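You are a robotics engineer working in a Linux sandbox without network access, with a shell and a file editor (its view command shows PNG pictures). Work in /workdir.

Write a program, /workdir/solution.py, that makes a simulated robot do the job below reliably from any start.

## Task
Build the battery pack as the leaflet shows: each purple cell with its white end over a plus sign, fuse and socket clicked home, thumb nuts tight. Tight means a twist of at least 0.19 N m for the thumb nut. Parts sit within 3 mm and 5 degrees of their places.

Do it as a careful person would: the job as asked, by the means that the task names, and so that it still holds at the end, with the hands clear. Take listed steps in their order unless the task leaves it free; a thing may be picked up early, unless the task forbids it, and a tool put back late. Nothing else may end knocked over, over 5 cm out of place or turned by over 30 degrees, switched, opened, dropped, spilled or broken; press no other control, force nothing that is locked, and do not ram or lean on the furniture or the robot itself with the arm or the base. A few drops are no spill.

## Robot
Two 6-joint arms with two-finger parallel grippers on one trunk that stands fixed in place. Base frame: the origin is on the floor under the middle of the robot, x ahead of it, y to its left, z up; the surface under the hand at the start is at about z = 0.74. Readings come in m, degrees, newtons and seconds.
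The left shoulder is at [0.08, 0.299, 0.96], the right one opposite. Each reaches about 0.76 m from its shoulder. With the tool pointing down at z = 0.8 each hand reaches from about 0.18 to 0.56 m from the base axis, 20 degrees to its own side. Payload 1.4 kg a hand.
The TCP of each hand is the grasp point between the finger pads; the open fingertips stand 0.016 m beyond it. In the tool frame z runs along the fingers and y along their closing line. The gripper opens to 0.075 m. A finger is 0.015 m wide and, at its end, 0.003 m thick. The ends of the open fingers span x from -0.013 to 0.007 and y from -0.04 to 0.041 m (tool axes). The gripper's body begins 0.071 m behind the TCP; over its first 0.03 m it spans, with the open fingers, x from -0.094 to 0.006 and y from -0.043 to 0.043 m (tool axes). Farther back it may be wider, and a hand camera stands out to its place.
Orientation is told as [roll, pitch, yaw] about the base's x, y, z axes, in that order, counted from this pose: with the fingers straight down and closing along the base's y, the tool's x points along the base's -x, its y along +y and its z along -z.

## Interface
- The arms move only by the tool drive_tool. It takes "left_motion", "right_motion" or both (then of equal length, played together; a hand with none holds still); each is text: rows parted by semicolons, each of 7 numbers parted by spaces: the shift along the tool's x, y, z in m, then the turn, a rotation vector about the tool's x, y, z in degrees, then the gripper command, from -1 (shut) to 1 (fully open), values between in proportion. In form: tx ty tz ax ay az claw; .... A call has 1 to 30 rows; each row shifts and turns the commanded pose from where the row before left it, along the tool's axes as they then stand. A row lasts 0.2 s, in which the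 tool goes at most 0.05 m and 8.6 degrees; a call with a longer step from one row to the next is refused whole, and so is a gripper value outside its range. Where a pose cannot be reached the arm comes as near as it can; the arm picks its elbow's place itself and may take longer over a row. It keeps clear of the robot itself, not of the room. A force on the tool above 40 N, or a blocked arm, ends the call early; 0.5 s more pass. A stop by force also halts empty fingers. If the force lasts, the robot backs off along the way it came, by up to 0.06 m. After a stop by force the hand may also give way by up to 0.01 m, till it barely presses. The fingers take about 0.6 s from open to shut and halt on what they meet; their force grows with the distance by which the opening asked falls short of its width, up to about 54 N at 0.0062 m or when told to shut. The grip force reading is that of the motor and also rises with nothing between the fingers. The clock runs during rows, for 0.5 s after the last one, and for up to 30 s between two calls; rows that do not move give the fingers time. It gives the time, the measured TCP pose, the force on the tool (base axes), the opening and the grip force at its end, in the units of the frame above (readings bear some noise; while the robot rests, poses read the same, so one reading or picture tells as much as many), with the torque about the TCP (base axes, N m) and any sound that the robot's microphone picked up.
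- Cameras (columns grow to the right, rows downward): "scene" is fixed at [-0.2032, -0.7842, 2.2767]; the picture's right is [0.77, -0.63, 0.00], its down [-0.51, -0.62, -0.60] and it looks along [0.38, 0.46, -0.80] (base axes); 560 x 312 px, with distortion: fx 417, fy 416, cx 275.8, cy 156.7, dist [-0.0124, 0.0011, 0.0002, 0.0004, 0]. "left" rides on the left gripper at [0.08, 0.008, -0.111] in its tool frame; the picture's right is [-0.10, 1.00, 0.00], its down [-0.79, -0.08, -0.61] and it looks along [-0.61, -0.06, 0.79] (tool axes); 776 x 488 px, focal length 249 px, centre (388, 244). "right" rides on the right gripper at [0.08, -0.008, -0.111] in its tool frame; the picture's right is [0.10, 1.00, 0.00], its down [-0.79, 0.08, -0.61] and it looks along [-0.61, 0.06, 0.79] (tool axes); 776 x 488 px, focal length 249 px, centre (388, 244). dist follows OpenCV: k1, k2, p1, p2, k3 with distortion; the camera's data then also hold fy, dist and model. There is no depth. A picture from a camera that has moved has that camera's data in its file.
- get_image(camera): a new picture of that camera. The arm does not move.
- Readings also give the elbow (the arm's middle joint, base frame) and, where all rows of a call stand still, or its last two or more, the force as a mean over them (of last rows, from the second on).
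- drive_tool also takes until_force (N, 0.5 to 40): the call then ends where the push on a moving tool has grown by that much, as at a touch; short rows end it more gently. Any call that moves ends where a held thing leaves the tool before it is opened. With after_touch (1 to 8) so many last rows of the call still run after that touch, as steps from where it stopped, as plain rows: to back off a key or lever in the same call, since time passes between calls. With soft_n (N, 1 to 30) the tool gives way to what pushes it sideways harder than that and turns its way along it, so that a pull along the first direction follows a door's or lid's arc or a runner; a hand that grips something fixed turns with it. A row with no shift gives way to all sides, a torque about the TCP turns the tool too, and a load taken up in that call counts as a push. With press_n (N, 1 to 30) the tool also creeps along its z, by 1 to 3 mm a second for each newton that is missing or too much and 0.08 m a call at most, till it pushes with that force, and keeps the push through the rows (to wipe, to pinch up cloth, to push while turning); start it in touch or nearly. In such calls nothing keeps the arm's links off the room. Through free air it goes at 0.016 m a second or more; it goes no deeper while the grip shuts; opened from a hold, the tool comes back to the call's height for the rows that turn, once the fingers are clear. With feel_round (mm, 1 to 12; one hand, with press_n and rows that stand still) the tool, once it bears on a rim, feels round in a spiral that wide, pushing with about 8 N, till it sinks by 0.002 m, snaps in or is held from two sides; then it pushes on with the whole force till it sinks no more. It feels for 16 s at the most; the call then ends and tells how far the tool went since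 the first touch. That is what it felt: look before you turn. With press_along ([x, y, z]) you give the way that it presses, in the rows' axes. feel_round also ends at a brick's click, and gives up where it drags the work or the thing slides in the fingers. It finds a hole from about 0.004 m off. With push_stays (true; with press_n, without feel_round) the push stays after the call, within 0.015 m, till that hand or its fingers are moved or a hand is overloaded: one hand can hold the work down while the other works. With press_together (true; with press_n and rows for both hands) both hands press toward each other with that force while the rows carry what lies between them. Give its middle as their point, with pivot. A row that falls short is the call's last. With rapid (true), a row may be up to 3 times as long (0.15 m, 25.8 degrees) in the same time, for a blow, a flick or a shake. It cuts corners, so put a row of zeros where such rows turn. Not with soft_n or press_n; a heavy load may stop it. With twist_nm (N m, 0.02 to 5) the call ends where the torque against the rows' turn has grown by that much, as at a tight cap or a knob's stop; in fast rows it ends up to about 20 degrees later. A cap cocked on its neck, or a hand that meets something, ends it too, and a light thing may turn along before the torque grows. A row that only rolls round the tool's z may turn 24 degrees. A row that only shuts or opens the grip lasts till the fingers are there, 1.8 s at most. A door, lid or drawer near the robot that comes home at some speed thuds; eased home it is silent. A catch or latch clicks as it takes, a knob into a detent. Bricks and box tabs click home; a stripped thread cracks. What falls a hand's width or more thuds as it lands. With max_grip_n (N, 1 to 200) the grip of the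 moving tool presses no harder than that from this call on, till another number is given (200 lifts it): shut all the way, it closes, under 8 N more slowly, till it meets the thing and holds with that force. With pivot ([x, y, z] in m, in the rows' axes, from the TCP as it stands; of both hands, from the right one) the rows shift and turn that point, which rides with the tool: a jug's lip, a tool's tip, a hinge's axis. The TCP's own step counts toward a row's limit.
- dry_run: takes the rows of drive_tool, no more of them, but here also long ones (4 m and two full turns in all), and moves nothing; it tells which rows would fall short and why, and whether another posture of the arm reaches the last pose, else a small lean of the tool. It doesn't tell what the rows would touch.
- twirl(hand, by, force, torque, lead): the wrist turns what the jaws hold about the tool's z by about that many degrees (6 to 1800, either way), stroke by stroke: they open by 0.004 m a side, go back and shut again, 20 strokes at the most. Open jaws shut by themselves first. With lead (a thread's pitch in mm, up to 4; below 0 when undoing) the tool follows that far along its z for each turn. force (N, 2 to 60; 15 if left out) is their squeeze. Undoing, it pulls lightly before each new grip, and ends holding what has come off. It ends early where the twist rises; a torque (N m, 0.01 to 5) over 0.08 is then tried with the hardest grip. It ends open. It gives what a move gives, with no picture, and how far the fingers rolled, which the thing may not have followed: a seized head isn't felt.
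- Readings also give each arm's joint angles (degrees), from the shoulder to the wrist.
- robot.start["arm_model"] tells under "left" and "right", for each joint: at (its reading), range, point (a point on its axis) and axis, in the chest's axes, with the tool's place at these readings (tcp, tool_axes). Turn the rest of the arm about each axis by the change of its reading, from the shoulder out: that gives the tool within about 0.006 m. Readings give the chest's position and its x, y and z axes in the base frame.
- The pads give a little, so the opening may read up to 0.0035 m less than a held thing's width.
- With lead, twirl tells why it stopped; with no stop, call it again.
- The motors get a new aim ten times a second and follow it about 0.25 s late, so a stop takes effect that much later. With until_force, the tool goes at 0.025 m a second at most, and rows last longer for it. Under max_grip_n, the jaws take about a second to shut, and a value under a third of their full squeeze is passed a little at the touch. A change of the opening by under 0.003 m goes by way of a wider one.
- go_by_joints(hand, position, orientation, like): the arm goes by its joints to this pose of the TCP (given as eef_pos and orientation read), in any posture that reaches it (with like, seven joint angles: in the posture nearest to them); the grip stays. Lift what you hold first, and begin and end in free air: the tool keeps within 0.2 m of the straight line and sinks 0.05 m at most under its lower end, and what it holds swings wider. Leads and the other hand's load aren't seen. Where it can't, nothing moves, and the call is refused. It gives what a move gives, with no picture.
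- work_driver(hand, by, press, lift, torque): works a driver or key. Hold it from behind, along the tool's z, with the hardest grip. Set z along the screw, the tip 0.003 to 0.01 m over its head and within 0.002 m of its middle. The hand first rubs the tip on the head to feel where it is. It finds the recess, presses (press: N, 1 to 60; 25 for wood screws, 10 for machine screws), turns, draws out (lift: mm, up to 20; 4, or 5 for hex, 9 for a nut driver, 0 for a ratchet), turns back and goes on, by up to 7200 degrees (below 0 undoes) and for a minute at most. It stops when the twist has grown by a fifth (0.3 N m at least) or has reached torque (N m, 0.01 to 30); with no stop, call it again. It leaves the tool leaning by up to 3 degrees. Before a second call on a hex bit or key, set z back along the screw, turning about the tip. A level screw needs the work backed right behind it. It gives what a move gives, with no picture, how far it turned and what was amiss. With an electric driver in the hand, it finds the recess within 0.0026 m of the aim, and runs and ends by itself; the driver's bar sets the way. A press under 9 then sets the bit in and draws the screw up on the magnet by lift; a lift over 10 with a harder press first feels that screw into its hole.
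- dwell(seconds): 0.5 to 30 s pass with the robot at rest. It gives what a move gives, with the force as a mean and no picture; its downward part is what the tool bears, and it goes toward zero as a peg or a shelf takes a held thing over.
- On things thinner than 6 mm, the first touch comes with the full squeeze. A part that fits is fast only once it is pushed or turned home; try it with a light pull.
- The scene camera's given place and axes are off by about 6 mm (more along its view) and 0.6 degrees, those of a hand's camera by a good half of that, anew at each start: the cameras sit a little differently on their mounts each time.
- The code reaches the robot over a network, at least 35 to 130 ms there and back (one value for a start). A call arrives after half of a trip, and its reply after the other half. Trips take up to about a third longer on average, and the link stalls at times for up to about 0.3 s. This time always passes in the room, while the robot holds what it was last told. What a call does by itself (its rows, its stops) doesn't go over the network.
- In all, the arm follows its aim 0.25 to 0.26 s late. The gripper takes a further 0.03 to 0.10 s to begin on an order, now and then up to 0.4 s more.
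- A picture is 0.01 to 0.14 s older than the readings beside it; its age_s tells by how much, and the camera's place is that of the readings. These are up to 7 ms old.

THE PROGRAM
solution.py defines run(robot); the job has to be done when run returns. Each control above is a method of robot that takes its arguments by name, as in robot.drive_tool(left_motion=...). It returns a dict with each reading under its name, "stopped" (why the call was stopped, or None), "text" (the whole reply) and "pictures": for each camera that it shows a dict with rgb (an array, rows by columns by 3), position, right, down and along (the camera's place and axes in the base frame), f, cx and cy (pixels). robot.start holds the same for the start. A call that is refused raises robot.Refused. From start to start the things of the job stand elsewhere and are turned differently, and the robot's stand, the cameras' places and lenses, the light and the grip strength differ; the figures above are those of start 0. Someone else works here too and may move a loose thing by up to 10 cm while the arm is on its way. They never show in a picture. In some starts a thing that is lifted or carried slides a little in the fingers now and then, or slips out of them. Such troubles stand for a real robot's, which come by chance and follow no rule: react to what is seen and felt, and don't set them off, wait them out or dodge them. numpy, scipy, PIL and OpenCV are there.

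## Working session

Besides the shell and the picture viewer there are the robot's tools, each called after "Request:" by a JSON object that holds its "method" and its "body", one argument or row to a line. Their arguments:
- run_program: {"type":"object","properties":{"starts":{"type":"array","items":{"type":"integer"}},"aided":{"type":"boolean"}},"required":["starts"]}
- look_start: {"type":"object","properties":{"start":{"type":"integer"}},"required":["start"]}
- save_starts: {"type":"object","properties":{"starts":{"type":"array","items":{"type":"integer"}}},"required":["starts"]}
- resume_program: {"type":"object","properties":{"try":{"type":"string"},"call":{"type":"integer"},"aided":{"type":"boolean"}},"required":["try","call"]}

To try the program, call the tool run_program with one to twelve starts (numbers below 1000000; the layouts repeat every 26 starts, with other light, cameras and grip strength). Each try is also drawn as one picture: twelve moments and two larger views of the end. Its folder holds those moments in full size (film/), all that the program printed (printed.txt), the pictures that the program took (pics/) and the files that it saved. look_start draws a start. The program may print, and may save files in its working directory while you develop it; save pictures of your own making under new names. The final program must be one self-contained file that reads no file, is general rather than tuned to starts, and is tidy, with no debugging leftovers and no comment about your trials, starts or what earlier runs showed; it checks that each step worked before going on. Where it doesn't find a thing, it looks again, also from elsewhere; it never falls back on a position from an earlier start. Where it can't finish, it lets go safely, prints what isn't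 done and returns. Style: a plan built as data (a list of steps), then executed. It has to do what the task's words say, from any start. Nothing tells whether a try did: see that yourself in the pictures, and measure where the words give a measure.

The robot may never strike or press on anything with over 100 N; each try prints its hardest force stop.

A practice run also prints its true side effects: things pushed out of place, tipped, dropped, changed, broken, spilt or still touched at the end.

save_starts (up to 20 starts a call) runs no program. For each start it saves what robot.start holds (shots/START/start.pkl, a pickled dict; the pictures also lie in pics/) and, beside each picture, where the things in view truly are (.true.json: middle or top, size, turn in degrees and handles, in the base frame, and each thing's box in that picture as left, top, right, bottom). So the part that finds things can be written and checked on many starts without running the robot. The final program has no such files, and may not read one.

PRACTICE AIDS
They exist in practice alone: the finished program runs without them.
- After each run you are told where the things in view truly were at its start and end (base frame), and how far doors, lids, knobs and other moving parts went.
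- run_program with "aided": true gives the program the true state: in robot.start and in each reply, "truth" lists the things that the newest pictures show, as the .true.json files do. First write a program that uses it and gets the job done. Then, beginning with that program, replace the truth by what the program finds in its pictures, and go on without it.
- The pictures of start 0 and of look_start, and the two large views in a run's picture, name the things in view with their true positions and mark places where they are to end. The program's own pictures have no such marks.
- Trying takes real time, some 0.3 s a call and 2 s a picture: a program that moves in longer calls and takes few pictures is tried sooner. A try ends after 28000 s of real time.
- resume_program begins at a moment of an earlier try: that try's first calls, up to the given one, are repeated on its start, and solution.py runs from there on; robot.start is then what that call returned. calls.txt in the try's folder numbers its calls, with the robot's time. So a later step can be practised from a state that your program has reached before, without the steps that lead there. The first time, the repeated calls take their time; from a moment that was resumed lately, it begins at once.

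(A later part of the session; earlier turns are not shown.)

```bash
cd /workdir/dev; cat src/j_plan.py
```

```text
from i_survey import *  # dev

# ---------------------------------------------------------------- choosing grasps

TAKING_MARGINS = (7.0, 4.5, 2.5)
LEAVING_MARGINS = (4.0, 2.2, 1.3)
REGRASP_COST = 3.5
LIFT = 45.0
HAND_OUTPOSTS = np.vstack([grid((-5.5, 5.5), 0, TIP), grid(-98, (-45, 45), -54), grid(99, (-20, 20), -100)])


Grasps = collections.namedtuple("Grasps", "tools widths costs")


@functools.lru_cache(maxsize=None)
def grasps_of(kind):
    """The ways to hold a kind of thing: tool poses in its frame, each with the width held and a cost."""
    tilts = np.arange(0, 360, 5 if kind.size.max() < 40 else 7.5)
    corner = 4 * np.minimum(np.abs(np.sin(np.radians(tilts))), np.abs(np.cos(np.radians(tilts))))
    tools, widths, costs = [], [], []
    for (axis, width, depth, points), sign, shallow in itertools.product(kind.holds, (1, -1), (0, 1.7)):
        y, z = sign * axis, np.roll(axis, 1)
        facing = pose(axes=np.array([np.cross(y, z), y, z]).T) @ turn(Y, tilts)
        facing[:, :3, 3] = facing[:, :3, 2] * (depth - shallow - corner - TIP)[:, None]
        hand = hand_points(width + 4)[::3, :3]
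        for point in points:
            own = shift(*point) @ facing
            inside = (hand @ own[:, :3, :3].transpose(0, 2, 1) + own[:, None, :3, 3]).reshape(-1, 3)
            own = own[kind.body.distance(inside).reshape(len(own), -1).min(1) > 1]
            off_middle = np.linalg.norm(point) / (0.3 * kind.size.max() + 10)
            tools.append(own)
            widths += [width] * len(own)
            costs += [0.5 * shallow + off_middle ** 2 + 1.5 * (width > 50)] * len(own)
    return Grasps(np.concatenate(tools), np.array(widths), np.array(costs))


def away(tool):
    """The way up that keeps each finger in its own plane."""
    return unit(Z - tool[:3, 1] * tool[2, 1])


def effort(arm, tools):
    """What it costs to work with the tool there; infinite where the arm can't, or can't lift from there."""
    costs = np.full(tools.shape[:-2], np.inf, np.float32)
    lowest = (tools[..., 2, :3] @ HAND_OUTPOSTS.T).min(-1) + tools[..., 2, 3]
    possible = (tools[..., 2, 2] < -0.45) & (lowest > 0.5)
    tools = tools[possible]
    joints = arm.joints_for(tools)
    room = np.minimum(slack(joints), slack(arm.joints_for(shift(z=LIFT) @ tools)) + 4)
    tilt = np.degrees(np.arccos(np.minimum(-tools[:, 2, 2], 1)))
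    cost = (np.maximum(32 - joints[:, 2], 0) / 11) ** 2 + (np.maximum(14 - room, 0) / 9) ** 2 + (tilt / 45) ** 2
    costs[possible] = np.where(room > 2.5, cost, np.inf)
    return costs


def crowding(room):
    return np.where(room > 0.2, (np.maximum(3 - room, 0) / 1.6) ** 2, np.inf)


def tightness(scene, tool, width, margins, skip):
    """The cost of the things that crowd the hand at a grasp, and the opening at which it is least."""
    frames = np.array([shift(*height * away(tool)) @ tool for height in (0, 7, 16, 30)])
    best = np.inf, width + 2 * margins[-1]
    for margin in np.minimum(margins, (FULL_GAP - width) / 2):
        room = scene.clearance(frames, hand_points(width + 2 * margin), skip, 4).min()
        best = min(best, (float(crowding(room)) + (margins[0] - margin) ** 2 / margins[0] / 4, width + 2 * margin))
        if room > 3 or room < -8:
            break
    return best


class Station:
    """Poses in which a thing may be taken or left, and the cost of that by arm, pose and grasp.

    Till it has been checked, a cost counts only what is in the way of the fingers' corners."""

    def __init__(self, scene, arms, thing, poses, costs, margins, usable=None, grasps=None):
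        self.scene, self.thing, self.poses, self.margins = scene, thing, np.array(poses), margins
        self.grasps, self.checked = grasps or grasps_of(thing.kind), {}
        self.costs = np.full((len(arms), len(poses), len(self.grasps.costs)), np.inf, np.float32)
        for a, arm in enumerate(arms):
            chosen = np.arange(len(self.grasps.costs)) if usable is None else np.flatnonzero(usable[a])
            for p in np.array_split(np.arange(len(poses)), len(poses) * len(chosen) // 50000 + 1):
                tools = self.poses[p, None] @ self.grasps.tools[chosen]
                self.costs[a][np.ix_(p, chosen)] = effort(arm, tools) + np.array(costs)[p, None]
        self.crowding = np.zeros(self.costs.shape[1:], np.float32)
        for width in set(self.grasps.widths) if usable is None else ():
            p, g = np.nonzero(np.isfinite(self.costs).any(0) & (self.grasps.widths == width))
            corners = hand_points(width + 2 * margins[-1])[-FINGER_CORNERS:]
            self.crowding[p, g] = crowding(scene.clearance(self.poses[p] @ self.grasps.tools[g], corners, [thing], 3))
        self.costs += self.crowding
        self.least = self.costs.min(1)

    def check(self, p, g):
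        """Counts in what crowds the hand. Tells whether that was new."""
        if (p, g) in self.checked:
            return False
        cost, self.checked[p, g] = tightness(self.scene, self.poses[p] @ self.grasps.tools[g],
                                             self.grasps.widths[g], self.margins, [self.thing])
        self.costs[:, p, g] += max(cost - self.crowding[p, g], 0) if cost < np.inf else cost
        self.least[:, g] = self.costs[:, :, g].min(1)
        return True

    def check_best(self, a, g):
        """Checks poses till the best one for that arm and grasp is known. Tells whether anything was new."""
        fresh = False
        while np.isfinite(self.least[a, g]) and self.check(self.costs[a, :, g].argmin(), g):
            fresh = True
        return fresh


class Move:
    """An arm takes a thing and leaves it: in its seat or, if that can't be done with one grasp, at a spare place."""

    def __init__(self, arm, a, g, source, target, spare=None):
        p = source.costs[a, :, g].argmin()
        self.arm, self.thing, self.width = arm, source.thing, source.grasps.widths[g]
        self.grasp = inv(self.thing.pose) @ source.poses[p] @ source.grasps.tools[g]
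        self.opening = source.checked[p, g]
        self.spare = None if spare is None else target.poses[spare] @ inv(source.poses[p]) @ self.thing.pose
        log("  move", arm.side, "spare" if spare is not None else "direct", "w", self.width, "open", self.opening, "costs", source.least[a, g], target.least[a, g] if spare is None else target.costs[a, spare, g], "joints", arm.joints_for(self.thing.pose @ self.grasp).round(), "checks", len(source.checked), len(target.checked), "" if spare is None else self.spare[:3, 3].round())  # dev


def spare_places(scene, thing, near, count=700):
    """Poses on bare bench, clear of all things, in which the thing can lie; and their costs."""
    kind, random = thing.kind, np.random.default_rng(len(scene.things) + int(thing.place[0]))
    cells = np.argwhere(scene.bare > 16) * scene.area.step + scene.area.low
    cells = cells[(cells[:, 0] < 600) & (np.linalg.norm(cells - near[:2], axis=1) < 450)]
    rests = random.choice(len(kind.rests), 6 * count, p=unit(np.r_[3.0, np.ones(len(kind.rests) - 1)]) ** 2)
    poses = turn(Z, random.uniform(0, 360, len(rests))) @ np.array(kind.rests)[rests]
    poses[:, :2, 3] += cells[random.integers(len(cells), size=len(rests))]
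    corners = np.c_[grid(*kind.body.bounds.T), np.zeros(8)]
    skin = np.vstack([corners, kind.skin[::len(kind.skin) // 25 + 1]])
    world = skin[:, :3] @ poses[:, :3, :3].transpose(0, 2, 1) + poses[:, None, :3, 3]
    good = np.flatnonzero(scene.bare[scene.area.cells(world)].min(1) > 8)
    for other in scene.things:
        if other is not thing:
            good = good[other.distance(world[good].reshape(-1, 3)).reshape(len(good), -1).min(1) > 16]
    good = good[:count]
    return poses[good], 2.5 * (rests[good] > 0) + np.linalg.norm(poses[good, :2, 3] - near[:2], axis=1) / 500


def plan_move(scene, arms, thing, seat, aside=False):
    """The next move that takes the thing toward its seat; with `aside`, one to a spare place."""
    kind, holding = thing.kind, grasps_of(thing.kind).costs
    turns = [UPRIGHT] if kind.spin is None else kind.twins
    sunk = max(scene.ground(thing.place) - apply(thing.pose, kind.body.corners)[:, 2].min(), 0)
    thing.pose = shift(z=min(sunk, 3)) @ thing.pose
    source = Station(scene, arms, thing, thing.pose @ turns, np.zeros(len(turns)), TAKING_MARGINS)
    target = Station(scene, arms, thing, *seat.options(), LEAVING_MARGINS)

    def best(costs):
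        return np.unravel_index(costs.argmin(), costs.shape)

    direct = np.inf
    while not aside:
        costs = source.least + target.least + holding
        a, g = best(costs)
        if costs[a, g] == np.inf or not (source.check_best(a, g) or target.check_best(a, g)):
            direct = costs[a, g]
            break
    ends = []
    for station in (source, target):
        while station.least.min() < np.inf and station.check_best(*best(station.least + holding)):
            pass
        ends.append(station.least + holding)
    if direct > ends[0].min() + ends[1].min() + REGRASP_COST:
        usable = (ends[0] < ends[0].min() + 6) | (ends[1] < ends[1].min() + 6)
        spare = Station(scene, arms, thing, *spare_places(scene, thing, (thing.place + seat.place) / 2),
                        TAKING_MARGINS, usable)
        turned = np.linalg.norm(spare.poses[:, 2, :3] - seat.pose[2, :3], axis=1)
        some = np.flatnonzero(usable.any(0))
        while len(spare.poses) and np.isfinite(source.least.min()):
            first, second = (spare.costs[..., some] + (station.least + holding)[:, None, some]
                             for station in (source, target))
            costs = first.min((0, 2)) + np.minimum(second.min((0, 2)), 40 + 20 * turned) + REGRASP_COST
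            p = costs.argmin()
            if costs[p] >= direct:
                break
            (a1, g1), (a2, g2) = ((a, some[g]) for a, g in (best(first[:, p]), best(second[:, p])))
            onward = np.isfinite(second[a2, p].min())
            if not (source.check_best(a1, g1) or spare.check(p, g1)
                    or onward and (target.check_best(a2, g2) or spare.check(p, g2))):
                log("  relay", costs[p], "direct", direct, "then", arms[a2].side, spare.costs[a2, p, g2], target.least[a2, g2])  # dev
                return Move(arms[a1], a1, g1, source, spare, p)
    if direct == np.inf:
        raise Trouble("no grasp takes the %s to its place" % kind.name)
    return Move(arms[a], a, g, source, target)


class Seat:
    """Where a part belongs, and how it may be let go there.

    entry: the height over the seat from which it can touch the housing. drops: where it may be let go,
    as (y, z) from the seat. leans: the angles by which its far side may then be up, about the pivot."""

    def __init__(self, name, kind, place, yaw=0.0, entry=15.0, drops=((0, 0),), leans=(0,), pivot=(0, 0, 0)):
        self.name, self.kind, self.local = name, kind, shift(*place) @ turn(Z, yaw)
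        self.entry, self.drops, self.leans, self.pivot = entry, drops, leans, np.array(pivot, float)
        self.housing = None

    @property
    def pose(self):
        return self.housing.pose @ self.local

    @property
    def place(self):
        return self.pose[:3, 3]

    def options(self):
        """The poses in which the part may be let go, and their costs."""
        poses, costs = [], []
        for (aside, drop), lean in itertools.product(self.drops, self.leans):
            leaning = shift(*self.pivot) @ turn(Y, -lean) @ shift(*-self.pivot)
            poses.append(self.housing.pose @ shift(0, aside, drop) @ self.local @ leaning @ self.kind.twins)
            costs += [abs(aside) / 4 + drop / 5 + (lean / 6) ** 2] * len(self.kind.twins)
        return np.concatenate(poses), costs


CELL_DROPS = np.vstack([grid(0, (2, 4, 6, 8, 10)), grid((-2, 2), (5, 8)), grid((-4, 4), 8.5)])
SEATS = [
    Seat("blue plate", BLUE_PLATE, (36.6, 40.45, 23.6), 0, 34, grid(0, (0, 2, 4, 7)), (0, 3, 6, 9, 12), (-2.6, 0, -16)),
    Seat("red plate", RED_PLATE, (-36.6, 40.45, 23.6), 0, 34, grid(0, (0, 2, 4, 7)), (0, 2.5, 5), (-2.6, 0, 6)),
    *(Seat("cell %d" % (i + 1), CELL, (0, CELL_YS[i], 16.8), 90 - 90 * PLUS_SIDES[i], 32, CELL_DROPS)
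      for i in (0, 7, 1, 6, 2, 5, 3, 4)),
    Seat("bar", BAR, (0, 42.2, 33.4), 0, 15, grid(0, (0, 2, 4)), (0, 3, 6, 9), (0, 0, -6.9)),
    Seat("fuse", FUSE, (-22.2, -74.6, 24), 0, 12, grid(0, (0, 2, 4, 6)), (0, 3, 6), (0, 0, -10)),
    Seat("socket", SOCKET, (-30.8, -103.75, 23.5), 0, 22, grid(0, (0, 3, 6)), (0, 3)),
    Seat("board", BOARD, (18, -94.45, 29.5), 0, 12, grid(0, (0, 2))),
    Seat("lid", LID, (0, 0, 47.9), 0, 16, grid(0, (0, 2)), (0, 3, 6, 9), (-27, 0, -6.5)),
    *(Seat("nut %d" % (i + 1), NUT, (*stud, 52.4), 0, 13, grid(0, 11)) for i, stud in enumerate(STUDS[[0, 3, 1, 2]]))]
```

```bash
cd /workdir/dev; cat src/k_handle.py; cat s2.py wrap.py rs.py sh.py; cat ../solution.py
```

```text
from j_plan import *  # dev

# ---------------------------------------------------------------- taking and leaving things

CLOSE_SPOTS = ((60, 0, 10), (50, 0, 50), (30, 0, 100), (0, 0, 170))
HOVER = 30.0
RUN_UP = 16.0
GUARD_N = 22.0


def spread(a, b, points):
    """How far the points get apart at most, in two poses: along the bench, and in height."""
    apart = apply(a, points) - apply(b, points)
    return np.hypot(apart[:, 0], apart[:, 1]).max(), np.abs(apart[:, 2]).max()


class Load:
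    """A thing in a hand. `grasp` is the tool's pose in the thing's frame."""

    def __init__(self, arm, thing, grasp, width):
        self.arm, self.thing, self.grasp, self.width = arm, thing, grasp, width

    @property
    def pose(self):
        return self.arm.tool @ inv(self.grasp)

    @property
    def corners(self):
        """The corners of the thing's bounding box, in the tool's frame."""
        return apply(inv(self.grasp), grid(*self.thing.kind.body.bounds.T))

    @property
    def points(self):
        skin = apply(inv(self.grasp), self.thing.kind.skin[:, :3])
        return np.vstack([np.c_[skin, np.zeros(len(skin))], hand_points(self.width)])

    def check(self):
        if not self.width - 6 < self.arm.gap < self.width + 2.5 or self.arm.gap < 0.8:
            raise Trouble("the %s is not in the fingers" % self.thing.kind.name)

    def measure(self, view, others):
        """Updates the grasp from a picture. The thing can slide and turn only between the pads."""
        tool, shape = view.camera @ inv(self.arm.mount), self.thing.kind.shape
        tip = shift(z=TIP - 4)

        def attempt(degrees, slide):
            at = tool @ tip @ turn(Y, degrees) @ inv(tip) @ inv(self.grasp)
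            prior = stiffness(np.array([2.5, 0.3, 1.5]) + [slide / 3, 0, slide / 3], np.array([0.7, 5, 0.7]), tool[:3, :3])
            prior = moved_to(prior, (tool @ tip)[:3, 3], at[:3, 3])
            fit = Fit([view], shape, at, prior, others, (6, 3.5, 2, 1.5), 400, slide)
            fit.score = np.sqrt(fit.share * fit.agreement) - 0.04 * (slide > 0)
            return fit

        best = attempt(0, 0)
        if best.score < 0.75 * self.arm.sharpness:
            best = max([best] + [attempt(degrees, 12) for degrees in (0, -12, 12, -28, 28)], key=lambda fit: fit.score)
        log("    held", best.score, best.count, difference(inv(tool) @ best.pose, inv(self.grasp)) * [1, 1, 1, 57, 57, 57], "gap", self.arm.gap)  # dev
        if best.score > 0.35:
            self.grasp = inv(best.pose) @ tool
        return best


class Handler(Lookout):
    def __init__(self, robot):
        super().__init__(robot)
        self.load = None

    # ------------------------------------------------------------ looking closely

    def close_views(self, place, count):
        """Pictures of a place from near by and from different sides, by the arm that is best placed."""
        offers = []
        for arm in self.arms:
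            joints, cameras = self.scene.viewpoints(arm, place, CLOSE_SPOTS)
            if len(joints):
                ways = cameras[:, :3, 3] - place
                costs = np.log(np.linalg.norm(ways, axis=1)) + 2.5 * np.maximum(0.72 - unit(ways)[:, 2], 0)
                offers.append((np.sort(costs)[:25].mean() - 0.02 * np.log(len(costs)) - 0.05 * (arm is self.working),
                               arm, joints, unit(ways), costs))
        if not offers:
            raise Trouble("there is no view of the place")
        _, arm, joints, ways, costs = min(offers, key=lambda offer: offer[0])
        views, arm.opening = [], FULL_GAP
        for _ in range(count):
            i = (costs + np.abs(joints - arm.joints).max(1) / 500).argmin()
            costs = costs + 0.8 * np.exp(-np.sum((ways - ways[i]) ** 2, 1) / 0.35)
            self.go(arm, joints[i])
            views.append(arm.look())
        return views

    def inspect(self, thing):
        """Looks closely at how a thing lies. Tells whether it is there."""
        long = thing.kind.size.max() > 100
        views = self.close_views(thing.place + 60 * long * Z, 3)
        fit = locate(self.scene, thing, views)
        log("  inspect", thing.kind.name, thing.score, "->", fit.score, difference(fit.pose, thing.pose) * [1, 1, 1, 57, 57, 57])  # dev
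        [show("inspect %.2f" % fit.score, v, thing.place, 20 + 0.5 * thing.kind.size.max(), [(e, at)]) for v, e, at in zip(views, fit.edges, fit.own)]  # dev
        thing.score = fit.score
        if fit.score > 0.4:
            thing.pose = fit.pose
        return fit.score > 0.4

    def sight_housing(self, arm):
        """A picture, and the pose that takes the scene to where this arm, as it now stands, finds it."""
        view = arm.look()
        others = self.scene.around(self.housing.place, 180, [self.housing, self.load and self.load.thing])
        others += [(self.load.thing.kind.shape, self.load.pose)] if self.load else []
        fits = []
        for x, y in ((0, 0), (4, 0), (-4, 0), (0, 5), (0, -5)):
            guess = shift(x, y) @ arm.error @ self.housing.pose
            prior = moved_to(stiffness(3, 0.8), arm.tool[:3, 3], guess[:3, 3])
            fits.append(Fit([view], HOUSING, guess, prior, others, (7, 4, 2.5, 1.5), 700))
            if fits[-1].share > 0.6 * arm.sharpness:
                break
        view.fit = max(fits, key=lambda fit: fit.share)
        if view.fit.support > 60:
            arm.error = view.fit.pose @ inv(self.housing.pose)
        log("    housing", view.fit.share, view.fit.count, len(fits), "err", difference(arm.error @ arm.tool, arm.tool) * [1, 1, 1, 57, 57, 57])  # dev
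        return view

    def surroundings(self, arm, thing, place):
        """The shapes round a place, but for the thing's, where the arm finds them."""
        return [(shape, arm.error @ at) for shape, at in self.scene.around(place, 60 + thing.kind.size.max() / 2, [thing])]

    # ------------------------------------------------------------ moving with care

    def hover(self, arm, tool, points, skip=()):
        """Comes down to a tool pose from wherever the arm is."""
        joints = np.clip(arm.joints_for(tool), JOINT_LOW, JOINT_HIGH)
        self.go(arm, self.scene.raised(arm, joints, tool[2, 3] + RUN_UP), points, skip)
        arm.error = np.eye(4)
        arm.glide(tool)
        arm.learn_lag(1.0)

    @staticmethod
    def settle(arm, tool, points, within, up=Z, tries=4):
        """Comes to a tool pose exactly. The joints stick, so each try comes down anew and mends the last one's miss."""
        for _ in range(tries):
            if not (arm.glide(shift(*RUN_UP * up) @ tool, 12) and arm.glide(tool, until_force=GUARD_N)):
                raise Trouble("the hand met something: %s" % arm.stopped)
            arm.learn_lag(0.8)
            sideways, height = spread(arm.tool, tool, points)
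            log("    settle", sideways, height)  # dev
            if sideways < within and height < 2.5 * within:
                break

    def back_off(self, arm, height=HOVER):
        tool = arm.tool_at(arm.aim - arm.lag)
        arm.glide(shift(*height * away(tool)) @ tool)

    # ------------------------------------------------------------ taking

    def take(self, move):
        arm, thing, kind = move.arm, move.thing, move.thing.kind
        tool, arm.opening = thing.pose @ move.grasp, move.opening
        tips = grid((-5, 5), (-move.opening / 2, move.opening / 2), TIP)
        self.hover(arm, shift(*HOVER * away(tool)) @ tool, hand_points(move.opening))
        view = arm.look()
        fit = locate(self.scene, thing, [view], 5, 4, False, 1.5)
        change = difference(fit.pose, thing.pose)
        log("    hover", fit.score, fit.count, change * [1, 1, 1, 57, 57, 57])  # dev
        show("hover %.2f" % fit.score, view, tool[:3, 3] + 12 * tool[:3, 2], 15 + 0.4 * kind.size.max(), [(fit.edges[0], fit.own[0])])  # dev
        if fit.score < 0.42 or np.linalg.norm(change[:3]) > 10:
            thing.score = 0.0
            raise Trouble("the %s is not where it was" % kind.name)
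        tool = fit.pose @ move.grasp
        self.settle(arm, shift(*14 * away(tool)) @ tool, tips, 0.25 * (move.opening - move.width) / 2, away(tool), 2)
        arm.glide(tool, until_force=GUARD_N)
        log("    down", difference(arm.tool, tool) * [1, 1, 1, 57, 57, 57], arm.force)  # dev
        grasp = shift(*move.grasp[:3, [0, 2]] @ (inv(tool) @ arm.tool)[[0, 2], 3]) @ move.grasp
        arm.grip(0)
        log("    gap", arm.gap, "of", move.width)  # dev
        self.load, thing.score = Load(arm, thing, grasp, move.width), 0.0
        self.load.check()
        self.back_off(arm)
        self.load.check()

    # ------------------------------------------------------------ leaving

    def choose_release(self, poses, costs):
        """The best of the poses to let the load go in, as it is now held; and how far to open there."""
        load = self.load
        station = Station(self.scene, [load.arm], load.thing, poses, costs, LEAVING_MARGINS,
                          grasps=Grasps(load.grasp[None], np.array([load.width]), np.zeros(1)))
        station.check_best(0, 0)
        if station.least[0, 0] == np.inf:
            raise Trouble("the %s can't be set down as it is held" % load.thing.kind.name)
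        p = station.costs[0, :, 0].argmin()
        return station.poses[p], station.checked[p, 0]

    def let_go(self, opening):
        load, self.load = self.load, None
        load.thing.pose = inv(load.arm.error) @ load.pose
        load.arm.grip(opening)
        self.back_off(load.arm)

    def set_down(self, at):
        """Leaves the load at a spare place."""
        load, arm = self.load, self.load.arm
        self.hover(arm, shift(z=HOVER) @ at @ load.grasp, load.points, [load.thing])
        load.check()
        view = arm.look()
        fit = load.measure(view, self.surroundings(arm, load.thing, at[:3, 3]))
        show("spare %.2f" % fit.score, view, load.pose[:3, 3], 20 + 0.5 * load.thing.kind.size.max(), [(fit.edges[0], fit.pose)])  # dev
        arm.glide(shift(z=0.5) @ at @ load.grasp, 6, until_force=GUARD_N)
        self.let_go(min(load.width + 8, FULL_GAP))
        load.thing.pose = squared_up(load.thing.kind, at)

    def measure_load(self, seat):
        """Looks at the load and the housing together. Gives the load's pose in the scene."""
        load, arm = self.load, self.load.arm
        load.check()
        view = self.sight_housing(arm)
        fit = load.measure(view, self.surroundings(arm, load.thing, seat.place))
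        show("load %.2f h%.2f" % (fit.score, view.fit.share), view, apply(arm.tool, (0, 0, 20)), 35 + 0.25 * seat.kind.size.max(), [(fit.edges[0], fit.pose), (view.fit.edges[0], view.fit.pose)])  # dev
        return inv(arm.error) @ load.pose

    def line_up(self, seat):
        """Brings the load just over its seat. Gives the pose to let it go in, and how far to open there."""
        load, arm = self.load, self.load.arm

        def over(at):
            return shift(z=seat.place[2] + seat.entry + 5 - at[2, 3]) @ at

        release, opening = self.choose_release(*seat.options())
        self.hover(arm, over(release) @ load.grasp, load.points, [load.thing])
        for attempt in range(4):
            now = self.measure_load(seat)
            poses, costs = seat.options()
            apart = np.linalg.norm(difference(poses, release) * [1, 1, 0, 30, 30, 30], axis=1)
            release, opening = self.choose_release(poses, costs + np.minimum(apart, 1) + apart / 10)
            miss = spread(now, over(release), grid(*seat.kind.body.bounds.T))
            log("  line-up", miss[0], miss[1], "release", difference(release, seat.pose)[:3], opening)  # dev
            if miss[0] < 0.7 + seat.kind.size.max() / 400 and miss[1] < 3 or attempt == 3:
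                return release, opening
            self.settle(arm, arm.error @ over(release) @ load.grasp, load.corners, 0.5 + seat.kind.size.max() / 500)

    def insert(self, seat):
        """Lowers the load into its seat and lets it go."""
        load, arm = self.load, self.load.arm
        for attempt in range(3):
            release, opening = self.line_up(seat)
            tool = arm.error @ release @ load.grasp
            arm.glide(tool, 5, until_force=GUARD_N)
            log("    down", difference(arm.tool, tool) * [1, 1, 1, 57, 57, 57], arm.force)  # dev
            now = self.measure_load(seat)
            log("  inserted", difference(now, release) * [1, 1, 1, 57, 57, 57])  # dev
            if spread(now, release, grid(*seat.kind.body.bounds.T))[1] < 3.5:
                return self.let_go(opening)
            arm.glide(shift(z=seat.entry + 8) @ tool)
        raise Trouble("the %s does not go in" % seat.name)

    def check_seat(self, arm, seat, thing):
        """Looks how a part lies in its seat. Gives its fit, and its miss in mm and degrees."""
        view = self.sight_housing(arm)
        options = seat.pose @ thing.kind.twins
        home = options[np.linalg.norm(rotvec(options @ inv(thing.pose)), axis=1).argmin()]
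        others, fits = self.surroundings(arm, thing, seat.place), []
        for guess in (home, thing.pose):
            fits.append(Fit([view], thing.kind.shape, arm.error @ guess, stiffness(np.array([1, 1, 4]), 4), others,
                            (6, 3.5, 2, 1.5), 400))
        fit = max(fits, key=quality)
        thing.pose, thing.score = inv(arm.error) @ fit.pose, quality(fit)
        miss = difference(thing.pose, home) * [1, 1, 1, 57.3, 57.3, 57.3]
        log("  seat", thing.score, fit.count, miss)  # dev
        show("seat %.2f" % thing.score, view, seat.place, 25 + 0.45 * seat.kind.size.max(), [(fit.edges[0], fit.pose)])  # dev
        return miss
from wrap import *
from k_handle import *
import traceback
def begin(robot,cls):
    """fresh start, or the state of the checkpoint named in resume.json"""
    n=0;path=None
    if robot.start['clock']>1:
        R=json.load(open('/workdir/dev/resume.json'));c=[f for f in R if abs(R[f]-robot.start['clock'])<.06];path=c[-1];n=int(path.split('ck_')[1].split('_')[0])
    robot=Recorder(robot,n);install(robot)
    if not path: w=cls(robot);w.survey();w.done={};return w
    w=load_state(path,robot);w.__class__=cls
    for a in w.arms: a.robot=robot;a.read(robot.start)
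    return w
def run(robot):
    w=begin(robot,Handler)
    try:
      for seat in SEATS[:14]+SEATS[14:15]:
        seat.housing=w.housing
        if seat.name in w.done: continue
        checkpoint(w,seat.name)
        th=min([t for t in w.scene.things if t.kind is seat.kind and t not in w.done.values()],key=lambda t:np.linalg.norm(t.place-seat.place))
        for k in range(5):
            try:
                if th.score<.75 or th.kind in(SOCKET,FUSE,BOARD): w.inspect(th)
                m=plan_move(w.scene,w.arms,th,seat);w.take(m)
                if m.spare is not None: w.set_down(m.spare);th.score=.8;continue
                w.insert(seat);w.check_seat(m.arm,seat,th);break
            except Trouble as e:
                log('TROUBLE',e)
                if w.load: raise
        w.done[seat.name]=th
    except Exception: log(traceback.format_exc());print(traceback.format_exc()[-300:])
    checkpoint(w,'end')
"""dev wrapper: recording, checkpoints, overlays"""
import os;os.environ.setdefault('OMP_NUM_THREADS','1');os.environ.setdefault('OPENBLAS_NUM_THREADS','1')
import sys; sys.path[:0]=['/workdir/dev/src','/workdir/dev']
import pickle,time,glob,json,io
import numpy as np,cv2
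cv2.setNumThreads(1)
import a_geom,e_parts,c_vision
from a_geom import *
from rec import Recorder,folder
np.set_printoptions(suppress=True,precision=1,linewidth=200,legacy='1.25')
KINDS={k.name:k for k in vars(e_parts).values() if isinstance(k,e_parts.Kind)}
class P(pickle.Pickler):
    def persistent_id(s,o):
        if isinstance(o,e_parts.Kind): return o.name
        if type(o).__name__ in('Recorder','Replay'): return 'robot'
        if isinstance(o,c_vision.View): return 'none'
class U(pickle.Unpickler):
    def persistent_load(s,i): return s.robot if i=='robot' else None if i=='none' else KINDS[i]
def load_state(path,robot=None):
    u=U(open(path,'rb'));u.robot=robot;return u.load()
def states(run): return sorted(glob.glob(folder(run)+'/ck_*.pkl'),key=lambda f:int(f.split('ck_')[1].split('_')[0]))
def crop(v,c,half,size=300):
    e=v.camera[:3,3];z=unit(c-e);x=unit(np.cross(z,v.camera[:3,1]));y=np.cross(z,x);d=np.linalg.norm(c-e)
    g=(np.arange(size)+.5)/size*2-1
    px=v.project(c+half*g[None,:,None]*x+half*g[:,None,None]*y).astype('f')
    def proj(Q):
        Q=Q-e;Q=Q*d/(Q@z)[...,None];return np.stack([(Q@x/half+1)*size/2-.5,(Q@y/half+1)*size/2-.5],-1)
    return np.ascontiguousarray(cv2.remap(v.rgb,px[...,0],px[...,1],cv2.INTER_CUBIC)),proj
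def install(robot,verbose=False):
    t0=time.time();os.makedirs('dbg',exist_ok=True);out=open('log.txt','w');count=[0]
    def fmt(a): return ' '.join('%.2f'%x if isinstance(x,(float,np.floating)) else str(x) for x in a)
    def log(*a): out.write('%d %s\n'%(robot.n,fmt(a)));out.flush()
    def show(label,view,centre,half,fits):
        im,proj=crop(view,np.array(centre,float),half,400)
        for k,(e,at) in enumerate(fits):
            if len(e.points):
                for p,w,d in zip(proj(apply(at,e.points)),e.weight,e.misses(at)):
                    if np.abs(p).max()<1000: cv2.circle(im,tuple((p*16).astype(int)),10,((0,255,0),(0,255,255))[k%2] if w>.3 and abs(d)<.7 else (255,0,255),-1,cv2.LINE_AA,4)
        cv2.putText(im,'%d %s'%(robot.n,label),(3,14),0,.5,(255,255,0),1,cv2.LINE_AA);count[0]+=1
        cv2.imwrite('dbg/%04d_%03d.jpg'%(robot.n,count[0]),im[...,::-1],[1,92])
    def checkpoint(state,label):
        P(open('ck_%d_%s.pkl'%(robot.n,label.replace(' ','')),'wb')).dump(state);log('=====',label,'t',int(time.time()-t0),'cpu',int(time.process_time()))
    a_geom.HOOKS.update(log=log,show=show,checkpoint=checkpoint)
    if verbose: a_geom.HOOKS['note']=log
"""python rs.py RUN [label]: registers the checkpoints of a run for resuming"""
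import sys,json,os,glob
from rec import folder
f='/workdir/dev/resume.json';R=json.load(open(f)) if os.path.exists(f) else {};d=folder(sys.argv[1]);T={int(l.split()[0]):float(l.split()[1]) for l in open(d+'/calls.txt') if l[0].isdigit()}
for p in sorted(glob.glob(d+'/ck_*.pkl'),key=lambda p:int(p.split('ck_')[1].split('_')[0])):
    n=int(p.split('ck_')[1].split('_')[0])
    if n in T and (len(sys.argv)<3 or any(a in p for a in sys.argv[2:])): R.pop(p,0);R[p]=T[n];print(os.path.basename(p)[3:-4],end=' ')
json.dump(R,open(f,'w'))
"""python sh.py RUN first last [cols] [size]: contact sheet of the overlays between two call numbers"""
import sys,glob,os,cv2,numpy as np
from rec import folder
from hfit import sheet
F=[f for f in sorted(glob.glob(folder(sys.argv[1])+'/dbg/*.jpg')) if int(sys.argv[2])<=int(os.path.basename(f)[:4])<=int(sys.argv[3])]
c=int(sys.argv[4]) if len(sys.argv)>4 else 4;s=int(sys.argv[5]) if len(sys.argv)>5 else 360
sheet([cv2.resize(cv2.imread(f)[...,::-1],(s,s),interpolation=cv2.INTER_AREA) for f in F],c);print(len(F))
import sys; sys.path.insert(0,'/workdir/dev')
from s2 import run
```

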